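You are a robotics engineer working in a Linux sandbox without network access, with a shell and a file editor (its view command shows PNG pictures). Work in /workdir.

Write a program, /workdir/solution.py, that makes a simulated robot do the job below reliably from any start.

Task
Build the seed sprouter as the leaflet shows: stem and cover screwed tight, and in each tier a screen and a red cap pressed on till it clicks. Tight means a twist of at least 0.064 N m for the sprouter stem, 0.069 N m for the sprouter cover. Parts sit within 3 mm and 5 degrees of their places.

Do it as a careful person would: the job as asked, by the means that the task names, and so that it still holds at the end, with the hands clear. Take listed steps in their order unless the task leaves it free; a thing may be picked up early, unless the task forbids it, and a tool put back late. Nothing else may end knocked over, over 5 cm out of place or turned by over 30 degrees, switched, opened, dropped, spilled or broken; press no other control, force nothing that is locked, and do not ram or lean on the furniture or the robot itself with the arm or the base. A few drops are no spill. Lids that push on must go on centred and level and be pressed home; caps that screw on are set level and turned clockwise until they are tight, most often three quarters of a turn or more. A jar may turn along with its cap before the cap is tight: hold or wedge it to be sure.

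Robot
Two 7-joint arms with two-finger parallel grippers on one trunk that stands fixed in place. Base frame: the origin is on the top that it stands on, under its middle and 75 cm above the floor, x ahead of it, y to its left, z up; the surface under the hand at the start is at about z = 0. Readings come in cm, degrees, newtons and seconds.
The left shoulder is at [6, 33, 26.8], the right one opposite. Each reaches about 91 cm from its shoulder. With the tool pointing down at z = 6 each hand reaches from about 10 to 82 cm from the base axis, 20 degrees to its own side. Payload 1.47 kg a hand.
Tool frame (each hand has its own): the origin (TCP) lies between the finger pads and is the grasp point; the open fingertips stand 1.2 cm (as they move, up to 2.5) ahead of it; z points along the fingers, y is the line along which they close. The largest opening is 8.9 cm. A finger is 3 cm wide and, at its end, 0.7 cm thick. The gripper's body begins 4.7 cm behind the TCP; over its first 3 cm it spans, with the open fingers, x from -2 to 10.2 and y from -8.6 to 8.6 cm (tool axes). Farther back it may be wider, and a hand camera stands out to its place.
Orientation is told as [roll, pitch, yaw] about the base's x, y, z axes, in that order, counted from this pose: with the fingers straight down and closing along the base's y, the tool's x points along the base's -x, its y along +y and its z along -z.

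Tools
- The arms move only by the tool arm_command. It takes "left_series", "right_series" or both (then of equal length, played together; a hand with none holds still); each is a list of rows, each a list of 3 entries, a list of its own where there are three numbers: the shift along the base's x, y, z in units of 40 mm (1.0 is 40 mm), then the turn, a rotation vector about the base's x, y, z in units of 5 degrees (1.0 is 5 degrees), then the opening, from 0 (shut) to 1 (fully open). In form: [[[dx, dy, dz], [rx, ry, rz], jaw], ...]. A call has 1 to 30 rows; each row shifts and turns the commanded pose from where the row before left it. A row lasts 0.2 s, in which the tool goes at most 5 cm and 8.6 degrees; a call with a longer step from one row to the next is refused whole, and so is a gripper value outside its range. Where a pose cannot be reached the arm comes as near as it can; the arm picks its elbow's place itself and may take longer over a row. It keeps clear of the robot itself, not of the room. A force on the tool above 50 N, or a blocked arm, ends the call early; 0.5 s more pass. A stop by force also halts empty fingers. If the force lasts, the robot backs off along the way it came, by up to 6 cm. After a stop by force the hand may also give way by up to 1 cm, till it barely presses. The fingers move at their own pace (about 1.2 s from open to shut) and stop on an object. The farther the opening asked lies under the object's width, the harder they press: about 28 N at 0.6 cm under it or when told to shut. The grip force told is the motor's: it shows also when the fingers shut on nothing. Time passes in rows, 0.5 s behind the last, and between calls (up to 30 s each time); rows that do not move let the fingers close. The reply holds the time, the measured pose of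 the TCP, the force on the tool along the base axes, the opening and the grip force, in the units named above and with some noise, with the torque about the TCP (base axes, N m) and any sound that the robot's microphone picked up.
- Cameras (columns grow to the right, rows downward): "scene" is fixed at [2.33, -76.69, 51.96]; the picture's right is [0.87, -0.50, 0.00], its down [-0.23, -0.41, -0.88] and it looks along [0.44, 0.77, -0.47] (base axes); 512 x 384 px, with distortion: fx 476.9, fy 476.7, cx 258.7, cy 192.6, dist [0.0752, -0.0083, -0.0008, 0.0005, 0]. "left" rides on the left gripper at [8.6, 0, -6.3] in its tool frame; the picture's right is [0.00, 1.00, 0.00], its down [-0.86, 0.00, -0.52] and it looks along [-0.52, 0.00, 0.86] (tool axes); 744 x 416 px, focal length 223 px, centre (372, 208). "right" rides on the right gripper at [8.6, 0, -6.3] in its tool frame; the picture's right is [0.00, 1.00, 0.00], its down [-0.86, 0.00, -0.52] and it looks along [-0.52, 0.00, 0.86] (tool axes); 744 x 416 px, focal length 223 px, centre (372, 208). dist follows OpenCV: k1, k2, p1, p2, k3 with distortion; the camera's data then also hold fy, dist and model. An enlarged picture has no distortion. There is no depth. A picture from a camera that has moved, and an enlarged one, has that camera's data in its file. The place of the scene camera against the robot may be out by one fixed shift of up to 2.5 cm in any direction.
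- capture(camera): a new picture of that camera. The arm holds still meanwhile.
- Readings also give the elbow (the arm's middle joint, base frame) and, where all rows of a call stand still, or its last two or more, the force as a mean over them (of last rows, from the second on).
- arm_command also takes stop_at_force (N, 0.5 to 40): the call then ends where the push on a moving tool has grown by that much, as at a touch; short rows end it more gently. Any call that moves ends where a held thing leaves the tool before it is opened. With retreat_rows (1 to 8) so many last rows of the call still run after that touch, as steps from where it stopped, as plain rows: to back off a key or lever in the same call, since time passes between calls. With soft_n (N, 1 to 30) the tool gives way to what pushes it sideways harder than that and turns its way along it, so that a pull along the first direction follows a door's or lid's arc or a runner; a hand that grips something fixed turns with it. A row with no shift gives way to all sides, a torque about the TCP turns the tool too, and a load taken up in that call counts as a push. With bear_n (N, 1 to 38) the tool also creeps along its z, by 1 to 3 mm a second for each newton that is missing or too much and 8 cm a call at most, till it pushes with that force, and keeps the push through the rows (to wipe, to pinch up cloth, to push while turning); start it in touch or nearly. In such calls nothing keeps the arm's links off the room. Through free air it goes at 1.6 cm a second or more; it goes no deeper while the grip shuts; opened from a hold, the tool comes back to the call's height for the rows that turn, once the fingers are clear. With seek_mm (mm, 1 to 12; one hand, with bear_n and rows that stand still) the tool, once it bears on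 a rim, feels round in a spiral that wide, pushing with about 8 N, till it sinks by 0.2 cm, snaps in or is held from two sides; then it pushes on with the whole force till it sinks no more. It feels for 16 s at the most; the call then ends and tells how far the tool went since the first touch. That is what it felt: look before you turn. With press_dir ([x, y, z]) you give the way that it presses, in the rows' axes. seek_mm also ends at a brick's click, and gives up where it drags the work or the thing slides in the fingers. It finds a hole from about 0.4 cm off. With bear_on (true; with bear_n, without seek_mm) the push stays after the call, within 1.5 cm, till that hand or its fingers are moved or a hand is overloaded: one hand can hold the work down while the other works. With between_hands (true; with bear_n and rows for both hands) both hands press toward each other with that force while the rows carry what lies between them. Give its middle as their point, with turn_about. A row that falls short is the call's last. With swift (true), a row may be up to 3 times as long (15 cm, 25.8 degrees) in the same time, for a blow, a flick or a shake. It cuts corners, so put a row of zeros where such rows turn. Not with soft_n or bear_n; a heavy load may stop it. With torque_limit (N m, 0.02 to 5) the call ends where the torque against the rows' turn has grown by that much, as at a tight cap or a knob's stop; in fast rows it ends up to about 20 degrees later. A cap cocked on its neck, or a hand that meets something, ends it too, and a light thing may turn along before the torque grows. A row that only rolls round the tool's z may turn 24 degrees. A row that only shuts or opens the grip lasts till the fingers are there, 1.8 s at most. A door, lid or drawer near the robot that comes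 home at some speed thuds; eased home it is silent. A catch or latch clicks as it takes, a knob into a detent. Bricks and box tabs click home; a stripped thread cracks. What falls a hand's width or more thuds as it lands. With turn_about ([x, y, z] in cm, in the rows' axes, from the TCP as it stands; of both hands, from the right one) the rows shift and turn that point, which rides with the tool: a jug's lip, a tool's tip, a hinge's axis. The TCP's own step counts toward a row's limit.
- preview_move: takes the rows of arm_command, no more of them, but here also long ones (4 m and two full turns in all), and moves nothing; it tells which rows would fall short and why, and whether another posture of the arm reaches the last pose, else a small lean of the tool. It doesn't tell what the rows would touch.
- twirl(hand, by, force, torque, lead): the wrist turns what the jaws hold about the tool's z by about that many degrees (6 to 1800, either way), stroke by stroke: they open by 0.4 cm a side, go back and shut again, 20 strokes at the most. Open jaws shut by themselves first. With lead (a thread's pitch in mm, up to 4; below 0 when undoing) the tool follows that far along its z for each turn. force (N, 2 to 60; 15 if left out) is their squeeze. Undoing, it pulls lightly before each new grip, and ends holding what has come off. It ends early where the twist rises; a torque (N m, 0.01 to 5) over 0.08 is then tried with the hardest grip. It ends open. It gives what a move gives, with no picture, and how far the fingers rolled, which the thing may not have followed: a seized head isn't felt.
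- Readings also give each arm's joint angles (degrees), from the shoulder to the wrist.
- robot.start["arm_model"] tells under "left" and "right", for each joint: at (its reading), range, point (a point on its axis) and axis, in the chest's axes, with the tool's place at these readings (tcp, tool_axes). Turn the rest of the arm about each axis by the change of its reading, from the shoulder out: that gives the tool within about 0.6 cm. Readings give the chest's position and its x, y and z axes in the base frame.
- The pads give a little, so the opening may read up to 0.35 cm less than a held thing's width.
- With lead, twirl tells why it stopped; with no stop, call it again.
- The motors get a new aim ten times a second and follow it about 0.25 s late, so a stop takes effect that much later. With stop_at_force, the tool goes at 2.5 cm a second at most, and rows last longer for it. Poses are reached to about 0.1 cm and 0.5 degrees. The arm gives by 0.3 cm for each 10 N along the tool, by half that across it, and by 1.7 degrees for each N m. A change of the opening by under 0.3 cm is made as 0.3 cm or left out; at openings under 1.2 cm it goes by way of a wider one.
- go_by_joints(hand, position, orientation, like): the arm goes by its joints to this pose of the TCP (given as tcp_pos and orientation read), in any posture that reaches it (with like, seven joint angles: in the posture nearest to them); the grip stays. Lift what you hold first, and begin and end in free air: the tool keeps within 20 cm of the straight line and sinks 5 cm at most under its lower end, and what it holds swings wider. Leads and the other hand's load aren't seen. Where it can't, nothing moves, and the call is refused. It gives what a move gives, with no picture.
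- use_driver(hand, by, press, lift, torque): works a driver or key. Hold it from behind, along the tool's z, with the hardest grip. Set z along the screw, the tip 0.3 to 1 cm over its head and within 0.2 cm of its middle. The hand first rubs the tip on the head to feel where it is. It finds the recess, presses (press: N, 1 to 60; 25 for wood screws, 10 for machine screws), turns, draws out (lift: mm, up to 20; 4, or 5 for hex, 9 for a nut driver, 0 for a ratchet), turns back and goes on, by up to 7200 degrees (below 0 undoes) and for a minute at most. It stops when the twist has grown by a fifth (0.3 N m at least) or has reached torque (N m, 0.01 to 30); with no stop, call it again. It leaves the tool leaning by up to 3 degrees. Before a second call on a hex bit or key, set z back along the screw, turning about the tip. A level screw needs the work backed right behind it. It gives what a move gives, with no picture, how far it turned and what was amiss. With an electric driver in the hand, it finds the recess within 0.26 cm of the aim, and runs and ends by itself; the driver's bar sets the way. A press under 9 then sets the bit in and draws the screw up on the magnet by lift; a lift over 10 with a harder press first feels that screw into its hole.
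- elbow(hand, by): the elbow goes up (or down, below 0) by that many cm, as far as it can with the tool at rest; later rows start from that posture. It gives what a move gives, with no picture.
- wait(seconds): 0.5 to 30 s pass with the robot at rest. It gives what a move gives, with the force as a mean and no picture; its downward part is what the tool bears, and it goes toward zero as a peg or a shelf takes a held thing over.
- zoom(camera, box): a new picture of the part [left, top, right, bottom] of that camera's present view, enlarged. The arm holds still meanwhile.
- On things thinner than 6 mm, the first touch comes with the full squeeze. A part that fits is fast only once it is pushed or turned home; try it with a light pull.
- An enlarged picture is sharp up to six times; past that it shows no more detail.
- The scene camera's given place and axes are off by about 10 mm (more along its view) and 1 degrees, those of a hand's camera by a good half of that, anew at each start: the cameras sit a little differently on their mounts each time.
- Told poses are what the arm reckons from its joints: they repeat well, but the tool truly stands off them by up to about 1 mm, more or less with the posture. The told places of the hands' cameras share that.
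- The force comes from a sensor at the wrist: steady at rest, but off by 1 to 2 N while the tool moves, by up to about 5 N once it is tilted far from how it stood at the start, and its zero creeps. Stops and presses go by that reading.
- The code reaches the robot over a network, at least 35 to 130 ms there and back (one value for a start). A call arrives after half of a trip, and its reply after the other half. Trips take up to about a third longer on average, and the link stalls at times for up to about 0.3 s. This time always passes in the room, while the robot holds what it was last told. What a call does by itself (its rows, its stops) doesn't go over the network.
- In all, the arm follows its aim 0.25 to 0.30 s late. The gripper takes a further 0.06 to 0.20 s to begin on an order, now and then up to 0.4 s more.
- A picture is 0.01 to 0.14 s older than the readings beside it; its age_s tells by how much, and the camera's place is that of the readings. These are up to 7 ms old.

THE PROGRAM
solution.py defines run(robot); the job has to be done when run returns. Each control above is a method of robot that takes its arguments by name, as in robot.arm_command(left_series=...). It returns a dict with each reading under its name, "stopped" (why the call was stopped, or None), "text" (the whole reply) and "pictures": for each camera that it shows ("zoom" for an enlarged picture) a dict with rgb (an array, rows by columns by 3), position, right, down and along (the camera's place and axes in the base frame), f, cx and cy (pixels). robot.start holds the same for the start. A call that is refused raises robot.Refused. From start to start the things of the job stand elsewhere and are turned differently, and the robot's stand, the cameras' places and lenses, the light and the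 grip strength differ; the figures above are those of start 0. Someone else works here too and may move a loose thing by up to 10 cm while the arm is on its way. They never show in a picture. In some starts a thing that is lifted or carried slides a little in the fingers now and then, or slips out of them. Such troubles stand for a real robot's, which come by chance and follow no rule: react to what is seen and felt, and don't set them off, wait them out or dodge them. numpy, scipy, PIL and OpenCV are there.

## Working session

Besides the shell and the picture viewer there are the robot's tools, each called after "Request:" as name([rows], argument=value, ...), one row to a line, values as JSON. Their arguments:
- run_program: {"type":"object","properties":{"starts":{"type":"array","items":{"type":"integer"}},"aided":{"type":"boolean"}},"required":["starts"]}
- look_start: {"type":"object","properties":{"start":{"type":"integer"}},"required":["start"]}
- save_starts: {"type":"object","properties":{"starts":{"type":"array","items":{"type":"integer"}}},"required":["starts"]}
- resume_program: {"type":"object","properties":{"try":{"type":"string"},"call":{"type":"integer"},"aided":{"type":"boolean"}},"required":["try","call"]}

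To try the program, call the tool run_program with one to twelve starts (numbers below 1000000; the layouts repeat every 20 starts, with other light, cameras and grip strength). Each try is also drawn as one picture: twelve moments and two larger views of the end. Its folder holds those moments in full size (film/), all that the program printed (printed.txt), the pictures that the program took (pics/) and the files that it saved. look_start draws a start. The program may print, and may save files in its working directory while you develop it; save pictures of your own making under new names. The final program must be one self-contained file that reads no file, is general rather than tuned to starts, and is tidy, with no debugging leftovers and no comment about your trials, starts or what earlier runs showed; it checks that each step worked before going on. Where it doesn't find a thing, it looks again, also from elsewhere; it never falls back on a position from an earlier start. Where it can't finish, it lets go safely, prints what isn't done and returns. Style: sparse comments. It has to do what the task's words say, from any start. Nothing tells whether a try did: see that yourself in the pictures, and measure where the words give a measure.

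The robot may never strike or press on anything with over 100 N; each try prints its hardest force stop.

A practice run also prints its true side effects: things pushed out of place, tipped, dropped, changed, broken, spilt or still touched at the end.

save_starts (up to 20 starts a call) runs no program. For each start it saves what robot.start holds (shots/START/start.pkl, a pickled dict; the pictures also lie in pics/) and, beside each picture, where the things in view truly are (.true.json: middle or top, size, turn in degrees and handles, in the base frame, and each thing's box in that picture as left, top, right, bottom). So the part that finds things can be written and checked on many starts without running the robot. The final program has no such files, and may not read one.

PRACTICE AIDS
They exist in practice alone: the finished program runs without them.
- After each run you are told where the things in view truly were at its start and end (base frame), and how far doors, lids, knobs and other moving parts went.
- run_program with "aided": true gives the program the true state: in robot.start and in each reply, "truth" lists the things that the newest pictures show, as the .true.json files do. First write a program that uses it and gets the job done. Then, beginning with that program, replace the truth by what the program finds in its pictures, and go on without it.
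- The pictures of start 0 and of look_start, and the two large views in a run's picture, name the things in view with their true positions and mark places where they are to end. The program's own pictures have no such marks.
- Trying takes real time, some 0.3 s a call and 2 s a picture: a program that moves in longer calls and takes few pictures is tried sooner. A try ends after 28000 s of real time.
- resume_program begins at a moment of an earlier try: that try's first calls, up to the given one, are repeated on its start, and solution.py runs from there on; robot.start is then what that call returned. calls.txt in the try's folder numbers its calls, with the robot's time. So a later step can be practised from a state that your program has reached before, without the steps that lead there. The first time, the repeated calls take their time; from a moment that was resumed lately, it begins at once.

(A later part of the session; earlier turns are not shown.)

```bash
cd /workdir && ls && ls dev runs && cat dev/ex2.py dev/ex3.py
```

```text
dev
pics
runs
shots
solution.py
start0
dev:
ba.py
ex.py
ex2.py
ex3.py
geo.py
mont.py

runs:
002_start0
003_start0
004_start0
005_start0
006_start0
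007_start0
008_start0
009_start0
010_start0
010_start11
010_start12
010_start13
010_start16
010_start17
010_start2
010_start4
010_start6
010_start7
010_start8
010_start9
import numpy as np, pickle
from PIL import Image
from scipy.spatial.transform import Rotation as Rot
R0=np.diag([-1.,1,-1])
CAM=np.array([8.6,0,-6.3])
SIDE={'left':1,'right':-1}
def rot(ax,a): return Rot.from_euler(ax,a,degrees=True).as_matrix()
def rv2R(v): return Rot.from_rotvec(v,degrees=True).as_matrix()
def R2rv(R): return Rot.from_matrix(R).as_rotvec(degrees=True)
def ori2R(o): return rot('xyz',o)@R0
def R2ori(R): return [float(a) for a in Rot.from_matrix(R@R0).as_euler('xyz',degrees=True)]
def TR(yaw,tilt=0): return rot('z',yaw)@rot('y',tilt)@R0
def wrap(a): return (a+180)%360-180
def swing_twist(R):
    z=-R[:,2]; ax=np.cross([0,0,1],z); n=np.linalg.norm(ax)
    sw=ax/n*np.degrees(np.arctan2(n,z[2])) if n>1e-9 else np.zeros(3)
    T=rv2R(sw).T@R@R0
    return sw,np.degrees(np.arctan2(T[1,0],T[0,0]))
class X:
    def __init__(s,robot):
        s.r=robot; s.last=dict(robot.start); s.log=[]; s.jaw={'left':1.,'right':1.}
    def upd(s,r):
        s.last.update(r); return r
    def pose(s,h): return np.array(s.last[h+'_tcp_pos']),ori2R(s.last[h+'_orientation'])
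    def q(s,h): return np.array(s.last[h+'_joint angles'])
    def az(s,h,p,R):
        w=p-R[:,2]*24.7; return np.degrees(np.arctan2(w[1]-33*SIDE[h],w[0]-6))
    def rows(s,h,p,R,jaw,v=4,w=8):
        p0,Ra=s.pose(h); p=np.array(p,float)
        s0,y0=swing_twist(Ra); s1,y1=swing_twist(R)
        q7=s.q(h)[6]*SIDE[h]
        dy=wrap(y1-y0); daz=s.az(h,p,R)-s.az(h,p0,Ra)
        if abs(q7+dy-daz)>168: dy=wrap(q7+dy-daz)-q7+daz
        n=int(max(np.linalg.norm(p-p0)/v,(abs(dy)+np.linalg.norm(s1-s0))/w))+1
        out=[];Rp=Ra
        for i in range(1,n+1):
            Ri=rv2R(s0+(s1-s0)*i/n)@rot('z',y0+dy*i/n)@R0
            out.append([[float(a) for a in (p-p0)/n/4],[float(a) for a in R2rv(Ri@Rp.T)/5],jaw]); Rp=Ri
        return out
    def move(s,h,p,R=None,jaw=None,v=4,w=8,hold=0,**kw):
        if R is None: R=s.pose(h)[1]
        if jaw is not None: s.jaw[h]=jaw
        rows=s.rows(h,p,R,s.jaw[h],v,w)+[[[0,0,0],[0,0,0],s.jaw[h]]]*hold
        while rows:
            r=s.upd(s.r.arm_command(**{h+'_series':rows[:30]},**kw)); rows=rows[30:]
            if r['stopped']: print('STOP',r['stopped']); break
        return r
    def grip(s,h,w):
        s.jaw[h]=w/8.9
        return s.upd(s.r.arm_command(**{h+'_series':[[[0,0,0],[0,0,0],s.jaw[h]]]}))
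    def show(s,h,tag=''):
        L=s.last; print(tag,h,'t',L['time'],L[h+'_tcp_pos'],L[h+'_orientation'],'F',L[h+'_contact_force'],'T',L[h+'_torque'],'w',L[h+'_grip_width'],L[h+'_finger_force'],'q',L[h+'_joint angles'],L.get('stopped'))
    def canon(s,h,p,yaw):
        a=s.az(h,np.array(p),TR(yaw))
        like=[-SIDE[h]*a,-10,0,110,0,80,SIDE[h]*wrap(yaw+180-a)]
        return s.upd(s.r.go_by_joints(hand=h,position=[float(a) for a in p],orientation=R2ori(TR(yaw)),like=[float(a) for a in like]))
    def look(s,h,P,yaw,tilt,dist,off=0):
        R=TR(yaw,tilt); along=R@rot('y',off)@np.array([-.52,0,.854])
        return s.move(h,np.array(P)-along*dist-R@CAM,R,hold=2)
    def cap(s,c,name):
        r=s.upd(s.r.capture(camera=c)); p=r['pictures'][c]; Image.fromarray(p['rgb']).save(name+'.png')
        s.log.append(dict(name=name,h=c,pic=p,pose=s.pose(c) if c!='scene' else None,truth=r.get('truth'))); return p
    def zoomat(s,c,pic,P,rad,name):
        d=np.array(P)-pic['position']; z=d@pic['along']
        u=pic['cx']+pic['f']*(d@pic['right'])/z; v=pic['cy']+pic['f']*(d@pic['down'])/z; r=max(rad*pic['f']/z,35)
        H,W=pic['rgb'].shape[:2]
        r=s.r.zoom(camera=c,box=[int(b) for b in [max(0,u-r),max(0,v-r),min(W,u+r),min(H,v+r)]]); p=r['pictures']['zoom']; Image.fromarray(p['rgb']).save(name+'.png')
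        s.log.append(dict(name=name,h=c,pic=p,pose=s.pose(c) if c!='scene' else None,truth=r.get('truth'))); return p
    def save(s): pickle.dump(s.log,open('log.pkl','wb'))
class Y(X):
    def __init__(s,robot):
        X.__init__(s,robot); s.cmd={h:X.pose(s,h) for h in SIDE}
        s.jaw={h:min(1.,s.last[h+'_grip_width']/8.87) for h in SIDE}
    def sync(s,h): s.cmd[h]=X.pose(s,h)
    def move(s,h,p,R=None,jaw=None,v=4,w=8,hold=0,**kw):
        if R is None: R=s.cmd[h][1]
        if jaw is not None: s.jaw[h]=jaw
        s.pose=lambda hh: s.cmd[hh]
        rows=s.rows(h,p,R,s.jaw[h],v,w)+[[[0,0,0],[0,0,0],s.jaw[h]]]*hold
        del s.pose
        s.cmd[h]=(np.array(p,float),R)
        while rows:
            r=s.upd(s.r.arm_command(**{h+'_series':rows[:30]},**kw)); rows=rows[30:]
            if r['stopped']: print('STOP',r['stopped']); s.sync(h); break
        if kw.get('bear_n') or kw.get('soft_n'): s.sync(h)
        s.extra(r)
        return r
    def extra(s,r):
        for l in r['text'].split('\n'):
            if not l.startswith(('left_','right_','chest','time','left joints','right joints')): print('   >>',l)
    def canon(s,h,p,yaw):
        r=X.canon(s,h,p,yaw); s.cmd[h]=(np.array(p,float),TR(yaw)); return r
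    def rel(s,h,d,**kw): return s.move(h,s.cmd[h][0]+np.array(d,float),**kw)
    def call(s,h,name,**kw):
        r=s.upd(getattr(s.r,name)(**kw)); s.extra(r); s.sync(h); s.show(h,name); return r
```

```bash
cd /workdir && cat dev/geo.py dev/mont.py; sed -n 1,40p dev/ba.py; tail -n 90 solution.py
```

```text
import pickle,sys,cv2,numpy as np
from scipy.spatial.transform import Rotation as Rot
from scipy.optimize import least_squares
from scipy.ndimage import map_coordinates
sys.path.insert(0,'dev')
from ba import corr
def proj(p,d,P):
    c,R=corr(p,d); q=(P-c)@R
    return q[...,:2]/q[...,2:]*p['f']+[p['cx']-.5,p['cy']-.5]
def grads(p,s=1.0):
    if 'g' not in p:
        I=cv2.GaussianBlur(p['rgb'].astype(np.float32),(0,0),s); p['I']=I
        p['g']=(cv2.Sobel(I,cv2.CV_32F,1,0,ksize=3)/8,cv2.Sobel(I,cv2.CV_32F,0,1,ksize=3)/8)
    return p['g']
def samp(I,uv):
    uv=uv.astype(np.float32); sh=uv.shape[:-1]
    uv=uv.reshape(-1,sh[-1],2)
    return np.stack([map_coordinates(I[...,k],[uv[...,1],uv[...,0]],order=1) for k in range(3)],-1).reshape(sh+(3,))
def circ(C,r,z,th): return C+np.stack([r*np.cos(th),r*np.sin(th),z+0*th],-1)
def acc(pics,d,C,rs,zs):
    th=np.linspace(0,2*np.pi,90,endpoint=False)
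    A=np.zeros((len(zs),len(rs)))
    for p in pics:
        gx,gy=grads(p)
        for i,z in enumerate(zs):
            P=circ(C,rs[:,None],z,th[None]+0*rs[:,None]); P2=circ(C,rs[:,None],z,th[None]+0*rs[:,None]+.01)
            a=proj(p,d,P); t=proj(p,d,P2)-a; t/=np.linalg.norm(t,axis=-1,keepdims=True)
            g=samp(gx,a)*t[...,1:]-samp(gy,a)*t[...,:1]
            g=np.linalg.norm(g,axis=-1); A[i]+=(g/(g+3)).mean(1)
    return A/len(pics)
def edges(p,d,C,r,z,th,W):
    a=proj(p,d,circ(C,r,z,th)); t=proj(p,d,circ(C,r,z,th+.01))-a; t/=np.linalg.norm(t,axis=-1,keepdims=True)
    n=np.c_[t[:,1],-t[:,0]]; s=np.arange(-W,W+.01,.25)
    uv=a[:,None]+n[:,None]*s[None,:,None]; gx,gy=grads(p)
    g=np.linalg.norm(samp(gx,uv)*n[:,None,:1]+samp(gy,uv)*n[:,None,1:],axis=-1)
    k=g.argmax(1); ok=(k>0)&(k<len(s)-1)&(g.max(1)>1.0)
    return ok,a+n*s[k][:,None],n
def facing(p,d,C,th,r):
    c,_=corr(p,d); v=c-C; return (v[0]*np.cos(th)+v[1]*np.sin(th)-r)/np.linalg.norm(v)
def joint(groups,d,Ws,freed=True,freeC=True):
    # groups: list of (pics,C,[ [r,z,mode] ])
    for W in Ws:
        obs=[]
        for gi,(pics,C,cs) in enumerate(groups):
            for p in pics:
                for ci,(r,z,mode) in enumerate(cs):
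                    th=np.linspace(0,2*np.pi,int(30+20*r),endpoint=False); f=facing(p,d,C,th,r)
                    th=th[{'all':f>-9,'near':f>.25,'far':f<-.05}[mode]]
                    if len(th)<5: continue
                    ok,uv,n=edges(p,d,C,r,z,th,W); obs.append((gi,ci,p,th[ok],uv[ok],n[ok]))
        def unpack(x):
            k=6;G=[]
            for pics,C,cs in groups:
                G.append((np.r_[x[k:k+2],C[2]],x[k+2:k+2+2*len(cs)].reshape(-1,2))); k+=2+2*len(cs)
            return x[:6],G
        x0=np.concatenate([d]+[np.r_[C[:2],np.array([c[:2] for c in cs],float).ravel()] for _,C,cs in groups])
        def res(x):
            dd,G=unpack(x)
            if not freed: dd=d
            return np.concatenate([((proj(p,dd,circ(G[gi][0],*G[gi][1][ci],th))-uv)*n).sum(1) for gi,ci,p,th,uv,n in obs]+[(x-x0)*.01])
        r=least_squares(res,x0,loss='cauchy',f_scale=max(.5,W/5),max_nfev=15); dd,G=unpack(r.x)
        if freed: d=dd
        for (pics,C,cs),(Cn,rz) in zip(groups,G):
            C[:]=Cn
            for c,v in zip(cs,rz): c[:2]=[float(a) for a in v]
        print('W',W,'med',np.median(np.abs(r.fun)).round(3),'d',d.round(3))
    for pics,C,cs in groups: print(C.round(3),[(round(c[0],3),round(c[1],3)) for c in cs])
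    return d
import sys
from PIL import Image
out=sys.argv[1]; nc=int(sys.argv[2]); fs=sys.argv[3:]
ims=[Image.open(f).convert('RGB') for f in fs]
w=max(i.width for i in ims); h=max(i.height for i in ims)
M=Image.new('RGB',(w*nc,h*((len(ims)+nc-1)//nc)))
for k,i in enumerate(ims): M.paste(i,((k%nc)*w,(k//nc)*h))
M.save(out)
import pickle,sys,cv2,numpy as np,time
from scipy.spatial.transform import Rotation as Rot
from scipy.optimize import least_squares
def camR(p): 
    M=np.array([p['right'],p['down'],p['along']]).T
    u,_,vt=np.linalg.svd(M); return u@vt
def corr(p,d):
    R=camR(p); return np.array(p['position'])+R@d[:3], R@Rot.from_rotvec(d[3:],degrees=True).as_matrix()
def calib(pics,verbose=True):
    sift=cv2.SIFT_create(3000,contrastThreshold=0.02,enable_precise_upscale=True)
    F=[]
    for p in pics:
        g=cv2.cvtColor(p['rgb'],cv2.COLOR_RGB2GRAY)
        k,d=sift.detectAndCompute(g,None)
        uv=np.array([a.pt for a in k])+.5
        F.append((np.c_[(uv-[p['cx'],p['cy']])/p['f'],np.ones(len(uv))],d,np.array([a.size for a in k])))
    I=[];J=[];A=[];B=[]
    bf=cv2.BFMatcher()
    for i in range(len(pics)):
        for j in range(i):
            m=[a for a,b in bf.knnMatch(F[i][1],F[j][1],k=2) if a.distance<.75*b.distance and F[i][2][a.queryIdx]<8]
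            for a in m: I.append(i);J.append(j);A.append(F[i][0][a.queryIdx]);B.append(F[j][0][a.trainIdx])
    I,J,A,B=map(np.array,(I,J,A,B))
    def res(d,k):
        C=[corr(p,d) for p in pics]; P=np.array([c[0] for c in C]); R=np.array([c[1] for c in C])
        a=np.einsum('nij,nj->ni',R[I[k]],A[k]); b=np.einsum('nij,nj->ni',R[J[k]],B[k]); t=P[J[k]]-P[I[k]]
        na=np.cross(t,b); nb=np.cross(t,a)
        e=(a*na).sum(1)
        la=np.einsum('nji,nj->ni',R[I[k]],na)[:,:2]; lb=np.einsum('nji,nj->ni',R[J[k]],nb)[:,:2]
        return e/np.sqrt((la**2).sum(1)+(lb**2).sum(1))*223
    d=np.zeros(6); k=np.ones(len(I),bool)
    for th,fs in [(15,3),(4,1),(1.5,.4),(1.2,.3)]:
        k=np.abs(res(d,slice(None)))<th
        r=least_squares(res,d,args=(k,),loss='cauchy',f_scale=fs); d=r.x
        if verbose: print(k.sum(),len(k),d.round(3),np.median(np.abs(r.fun)).round(3))
    return d
if __name__=='__main__':
    L=pickle.load(open(sys.argv[1],'rb'))
    W=[l['pic'] for l in L if l['name'][0]=='w']
    for l in L:
    def move(s,h,p,R=None,jaw=None,v=4,w=8,hold=0,**kw):
        if R is None: R=s.pose(h)[1]
        if jaw is not None: s.jaw[h]=jaw
        rows=s.rows(h,p,R,s.jaw[h],v,w)+[[[0,0,0],[0,0,0],s.jaw[h]]]*hold
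        while rows:
            r=s.upd(s.r.arm_command(**{h+'_series':rows[:30]},**kw)); rows=rows[30:]
            if r['stopped']: print('STOP',r['stopped']); break
        return r
    def grip(s,h,w):
        s.jaw[h]=w/8.9
        return s.upd(s.r.arm_command(**{h+'_series':[[[0,0,0],[0,0,0],s.jaw[h]]]}))
    def show(s,h,tag=''):
        L=s.last; print(tag,h,'t',L['time'],L[h+'_tcp_pos'],L[h+'_orientation'],'F',L[h+'_contact_force'],'T',L[h+'_torque'],'w',L[h+'_grip_width'],L[h+'_finger_force'],'q',L[h+'_joint angles'],L.get('stopped'))
    def canon(s,h,p,yaw):
        a=s.az(h,np.array(p),TR(yaw))
        like=[-SIDE[h]*a,-10,0,110,0,80,SIDE[h]*wrap(yaw+180-a)]
        return s.upd(s.r.go_by_joints(hand=h,position=[float(a) for a in p],orientation=R2ori(TR(yaw)),like=[float(a) for a in like]))
    def look(s,h,P,yaw,tilt,dist,off=0):
        R=TR(yaw,tilt); along=R@rot('y',off)@np.array([-.52,0,.854])
        return s.move(h,np.array(P)-along*dist-R@CAM,R,hold=2)
    def cap(s,c,name):
        r=s.upd(s.r.capture(camera=c)); p=r['pictures'][c]; Image.fromarray(p['rgb']).save(name+'.png')
        s.log.append(dict(name=name,h=c,pic=p,pose=s.pose(c) if c!='scene' else None,truth=r.get('truth'))); return p
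    def zoomat(s,c,pic,P,rad,name):
        d=np.array(P)-pic['position']; z=d@pic['along']
        u=pic['cx']+pic['f']*(d@pic['right'])/z; v=pic['cy']+pic['f']*(d@pic['down'])/z; r=max(rad*pic['f']/z,35)
        H,W=pic['rgb'].shape[:2]
        r=s.r.zoom(camera=c,box=[int(b) for b in [max(0,u-r),max(0,v-r),min(W,u+r),min(H,v+r)]]); p=r['pictures']['zoom']; Image.fromarray(p['rgb']).save(name+'.png')
        s.log.append(dict(name=name,h=c,pic=p,pose=s.pose(c) if c!='scene' else None,truth=r.get('truth'))); return p
    def save(s): pickle.dump(s.log,open('log.pkl','wb'))
class Y(X):
    def __init__(s,robot):
        X.__init__(s,robot); s.cmd={h:X.pose(s,h) for h in SIDE}
        s.jaw={h:min(1.,s.last[h+'_grip_width']/8.87) for h in SIDE}
    def sync(s,h): s.cmd[h]=X.pose(s,h)
    def move(s,h,p,R=None,jaw=None,v=4,w=8,hold=0,**kw):
        if R is None: R=s.cmd[h][1]
        if jaw is not None: s.jaw[h]=jaw
        s.pose=lambda hh: s.cmd[hh]
        rows=s.rows(h,p,R,s.jaw[h],v,w)+[[[0,0,0],[0,0,0],s.jaw[h]]]*hold
        del s.pose
        s.cmd[h]=(np.array(p,float),R)
        while rows:
            r=s.upd(s.r.arm_command(**{h+'_series':rows[:30]},**kw)); rows=rows[30:]
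            if r['stopped']: print('STOP',r['stopped']); s.sync(h); break
        if kw.get('bear_n') or kw.get('soft_n'): s.sync(h)
        s.extra(r)
        return r
    def extra(s,r):
        for l in r['text'].split('\n'):
            if not l.startswith(('left_','right_','chest','time','left joints','right joints')): print('   >>',l)
    def canon(s,h,p,yaw):
        r=X.canon(s,h,p,yaw); s.cmd[h]=(np.array(p,float),TR(yaw)); return r
    def rel(s,h,d,**kw): return s.move(h,s.cmd[h][0]+np.array(d,float),**kw)
    def call(s,h,name,**kw):
        r=s.upd(getattr(s.r,name)(**kw)); s.extra(r); s.sync(h); s.show(h,name); return r
def run(robot):
    x=Y(robot); T={}
    rng=np.random.default_rng(int(robot.start['right_tcp_pos'][2]*100))
    def note(tr):
        for t in tr or []:
            if 'size' in t: T[(t['name'],round(t['centre'][0]),round(t['centre'][1]))]=t
    note(robot.start['truth'])
    def told(h):
        p,R=x.pose(h); return dict(position=p+R@CAM,right=R[:,1],down=R@[-.856,0,-.517],along=R@[-.517,0,.856],f=222.8,cx=372,cy=208,rgb=np.zeros((416,744)))
    def z(h,P,rad,name): x.zoomat(h,told(h),P,rad,name); x.log[-1]['P']=np.array(P); x.log[-1]['q']=x.q(h); x.log[-1]['w']=x.last[h+'_grip_width']
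    for h in SIDE: x.rel(h,[0,0,max(0,33-x.cmd[h][0][2])])
    x.canon('left',[25,55,35],-90); x.canon('right',[25,-55,35],90)
    for h,s in SIDE.items():
        for i,y in enumerate((32,10)):
            R=TR(-90*s,14)
            x.move(h,np.array([36,s*y,40])-R@CAM,R,hold=1)
            x.cap(h,f'wide_{h}{i}'); note(x.log[-1]['truth'])
            r=robot.zoom(camera=h,box=[150,6,594,254]); x.log.append(dict(name=f'surv_{h}{i}',h=h,pic=r['pictures']['zoom'],pose=x.pose(h)))
        B=np.array([t for k,t in T.items() if k[0]=='sprouter base'][0]['centre'])
        for i,(yaw,tilt,dist,off) in enumerate([(-90,-22,30,0),(-30,25,26,0),(-90,10,26,25),(-180,25,26,12),(-270,-15,30,0),(-270,30,26,-5)]):
            x.look(h,B,yaw*s,tilt,dist,off); x.show(h,i); z(h,B,7.5,f'cal_{h}{i}')
        x.move(h,x.cmd[h][0]*[1,1,0]+[0,0,28],TR(-180*s,0))
        k=0
        for key,t in sorted(T.items(),key=lambda a:abs(a[0][2])):
            c=np.array(t['centre']); n=key[0].split()[-1]
            if n not in('tier','screen','cap','cover','stem') or (c[1]>2)!=(s>0): continue
            az=np.degrees(np.arctan2(c[1]-33*s,c[0]-6)); near=np.hypot(c[1]-33*s,c[0]-6)<25
            yaw=az-180+(rng.uniform(-120,120) if not near else rng.choice([-1,1])*rng.uniform(90,130))
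            R=TR(yaw,22 if n!='stem' else 0)
            x.move(h,c*[1,1,0]+[0,0,15 if n!='stem' else 13.5]-R@[.3,0,2.5],R,hold=2); x.show(h,n)
            z(h,c,{'cap':2,'stem':7}.get(n,7.5),f'{n}_{h}{k}'); x.log[-1]['t']=t; k+=1
        x.rel(h,[0,0,15]); x.canon(h,[25,55*s,35],-90*s)
    x.log.append(dict(name='truth',T=list(T.values())))
    x.save()
```

```bash
cd /workdir && ls runs/010_start2 runs/010_start2/pics | head -120; python3 -c "
import pickle
L=pickle.load(open('runs/010_start2/log.pkl','rb'))
for t in L[-1]['T']: print(t)
"
```

```text
runs/010_start2:
cal_left0.png
cal_left1.png
cal_left2.png
cal_left3.png
cal_left4.png
cal_left5.png
cal_right0.png
cal_right1.png
cal_right2.png
cal_right3.png
cal_right4.png
cal_right5.png
calls.txt
cap_right1.png
cap_right2.png
cap_right6.png
cover_left1.png
film
film.png
log.pkl
pics
printed.txt
screen_right3.png
screen_right4.png
screen_right5.png
solution.py
stem_right0.png
tier_left0.png
tier_left2.png
tier_left3.png
wide_left0.png
wide_left1.png
wide_right0.png
wide_right1.png

runs/010_start2/pics:
000_left.json
000_left.png
000_right.json
000_right.png
000_scene.json
000_scene.png
007_left.json
007_left.png
008_zoom.json
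008_zoom.png
010_left.json
010_left.png
011_zoom.json
011_zoom.png
014_zoom.json
014_zoom.png
017_zoom.json
017_zoom.png
019_zoom.json
019_zoom.png
022_zoom.json
022_zoom.png
024_zoom.json
024_zoom.png
027_zoom.json
027_zoom.png
031_zoom.json
031_zoom.png
035_zoom.json
035_zoom.png
038_zoom.json
038_zoom.png
040_zoom.json
040_zoom.png
046_right.json
046_right.png
047_zoom.json
047_zoom.png
049_right.json
049_right.png
050_zoom.json
050_zoom.png
052_zoom.json
052_zoom.png
055_zoom.json
055_zoom.png
057_zoom.json
057_zoom.png
060_zoom.json
060_zoom.png
062_zoom.json
062_zoom.png
065_zoom.json
065_zoom.png
069_zoom.json
069_zoom.png
071_zoom.json
071_zoom.png
074_zoom.json
074_zoom.png
076_zoom.json
076_zoom.png
079_zoom.json
079_zoom.png
083_zoom.json
083_zoom.png
086_zoom.json
086_zoom.png
{'name': 'sprouter tier', 'centre': [41.5, 15.5, 2.4], 'size': [11.0, 11.0, 3.0], 'yaw': -139.0, 'tilt': 0, 'foot_top_z': [0.9, 3.9]}
{'name': 'seed screen', 'centre': [45.6, -16.0, 2.0], 'size': [10.0, 10.0, 2.2], 'yaw': -108.0, 'tilt': 0, 'foot_top_z': [0.9, 3.1]}
{'name': 'sprouter tier', 'centre': [47.0, 32.3, 2.4], 'size': [11.0, 11.0, 3.0], 'yaw': 93.0, 'tilt': 0, 'foot_top_z': [0.9, 3.9]}
{'name': 'seed screen', 'centre': [47.5, -28.5, 2.0], 'size': [10.0, 10.0, 2.2], 'yaw': -90.0, 'tilt': 0, 'foot_top_z': [0.9, 3.1]}
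{'name': 'sprouter tier', 'centre': [33.0, 30.0, 2.4], 'size': [11.0, 11.0, 3.0], 'yaw': -90.0, 'tilt': 0, 'foot_top_z': [0.9, 3.9]}
{'name': 'seed screen', 'centre': [25.3, -17.4, 2.0], 'size': [10.0, 10.0, 2.2], 'yaw': 52.0, 'tilt': 0, 'foot_top_z': [0.9, 3.1]}
{'name': 'sprouter stem', 'centre': [49.5, 0.0, 6.0], 'size': [1.4, 1.4, 10.2], 'yaw': -90.0, 'tilt': 0, 'foot_top_z': [0.9, 11.1]}
{'name': 'siphon cap', 'centre': [23.2, -29.9, 0.8], 'size': [1.6, 1.6, 2.0], 'yaw': 164.0, 'tilt': 90, 'foot_top_z': [0.0, 1.6]}
{'name': 'siphon cap', 'centre': [23.6, 1.7, 0.8], 'size': [1.6, 1.6, 2.0], 'yaw': 50.0, 'tilt': 90, 'foot_top_z': [0.0, 1.6]}
{'name': 'siphon cap', 'centre': [50.8, -6.8, 1.7], 'size': [1.6, 1.6, 2.0], 'yaw': -153.0, 'tilt': 90, 'foot_top_z': [0.9, 2.5]}
{'name': 'sprouter cover', 'centre': [22.1, 15.6, 2.2], 'size': [11.2, 11.2, 3.1], 'yaw': -88.0, 'tilt': 6, 'foot_top_z': [0.0, 4.3]}
{'name': 'sprouter leaflet', 'centre': [67.5, -4.0, 13.3], 'size': [42.0, 19.3, 26.5], 'yaw': -90.0, 'tilt': 0, 'foot_top_z': [0.0, 26.5]}
{'name': 'sprouter base', 'centre': [35.0, 0.0, 3.0], 'size': [13.0, 12.7, 4.2], 'yaw': -90.0, 'tilt': 0, 'foot_top_z': [0.9, 5.1]}
{'name': 'sprouter work board', 'centre': [40.0, 0.0, 1.1], 'size': [76.0, 30.0, 2.1], 'yaw': -90.0, 'tilt': 0, 'foot_top_z': [0.0, 2.1]}
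```

View /workdir/start0/pics/000_scene.png

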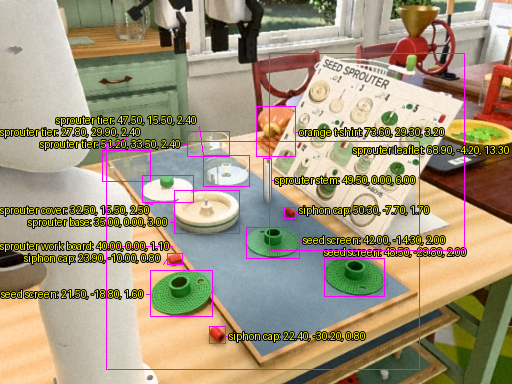

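```bash
cd /workdir && mkdir -p /tmp/v && R=runs/010_start2 && python3 dev/mont.py /tmp/v/a.png 2 $R/wide_left0.png $R/wide_left1.png $R/wide_right0.png $R/wide_right1.png $R/pics/008_zoom.png $R/pics/011_zoom.png $R/pics/047_zoom.png $R/pics/050_zoom.png && python3 dev/mont.py /tmp/v/b.png 3 $R/tier*.png $R/cover*.png $R/screen*3.png $R/cap*.png $R/stem*.png $R/cal_left[013].png
```

```text
(no output)
```

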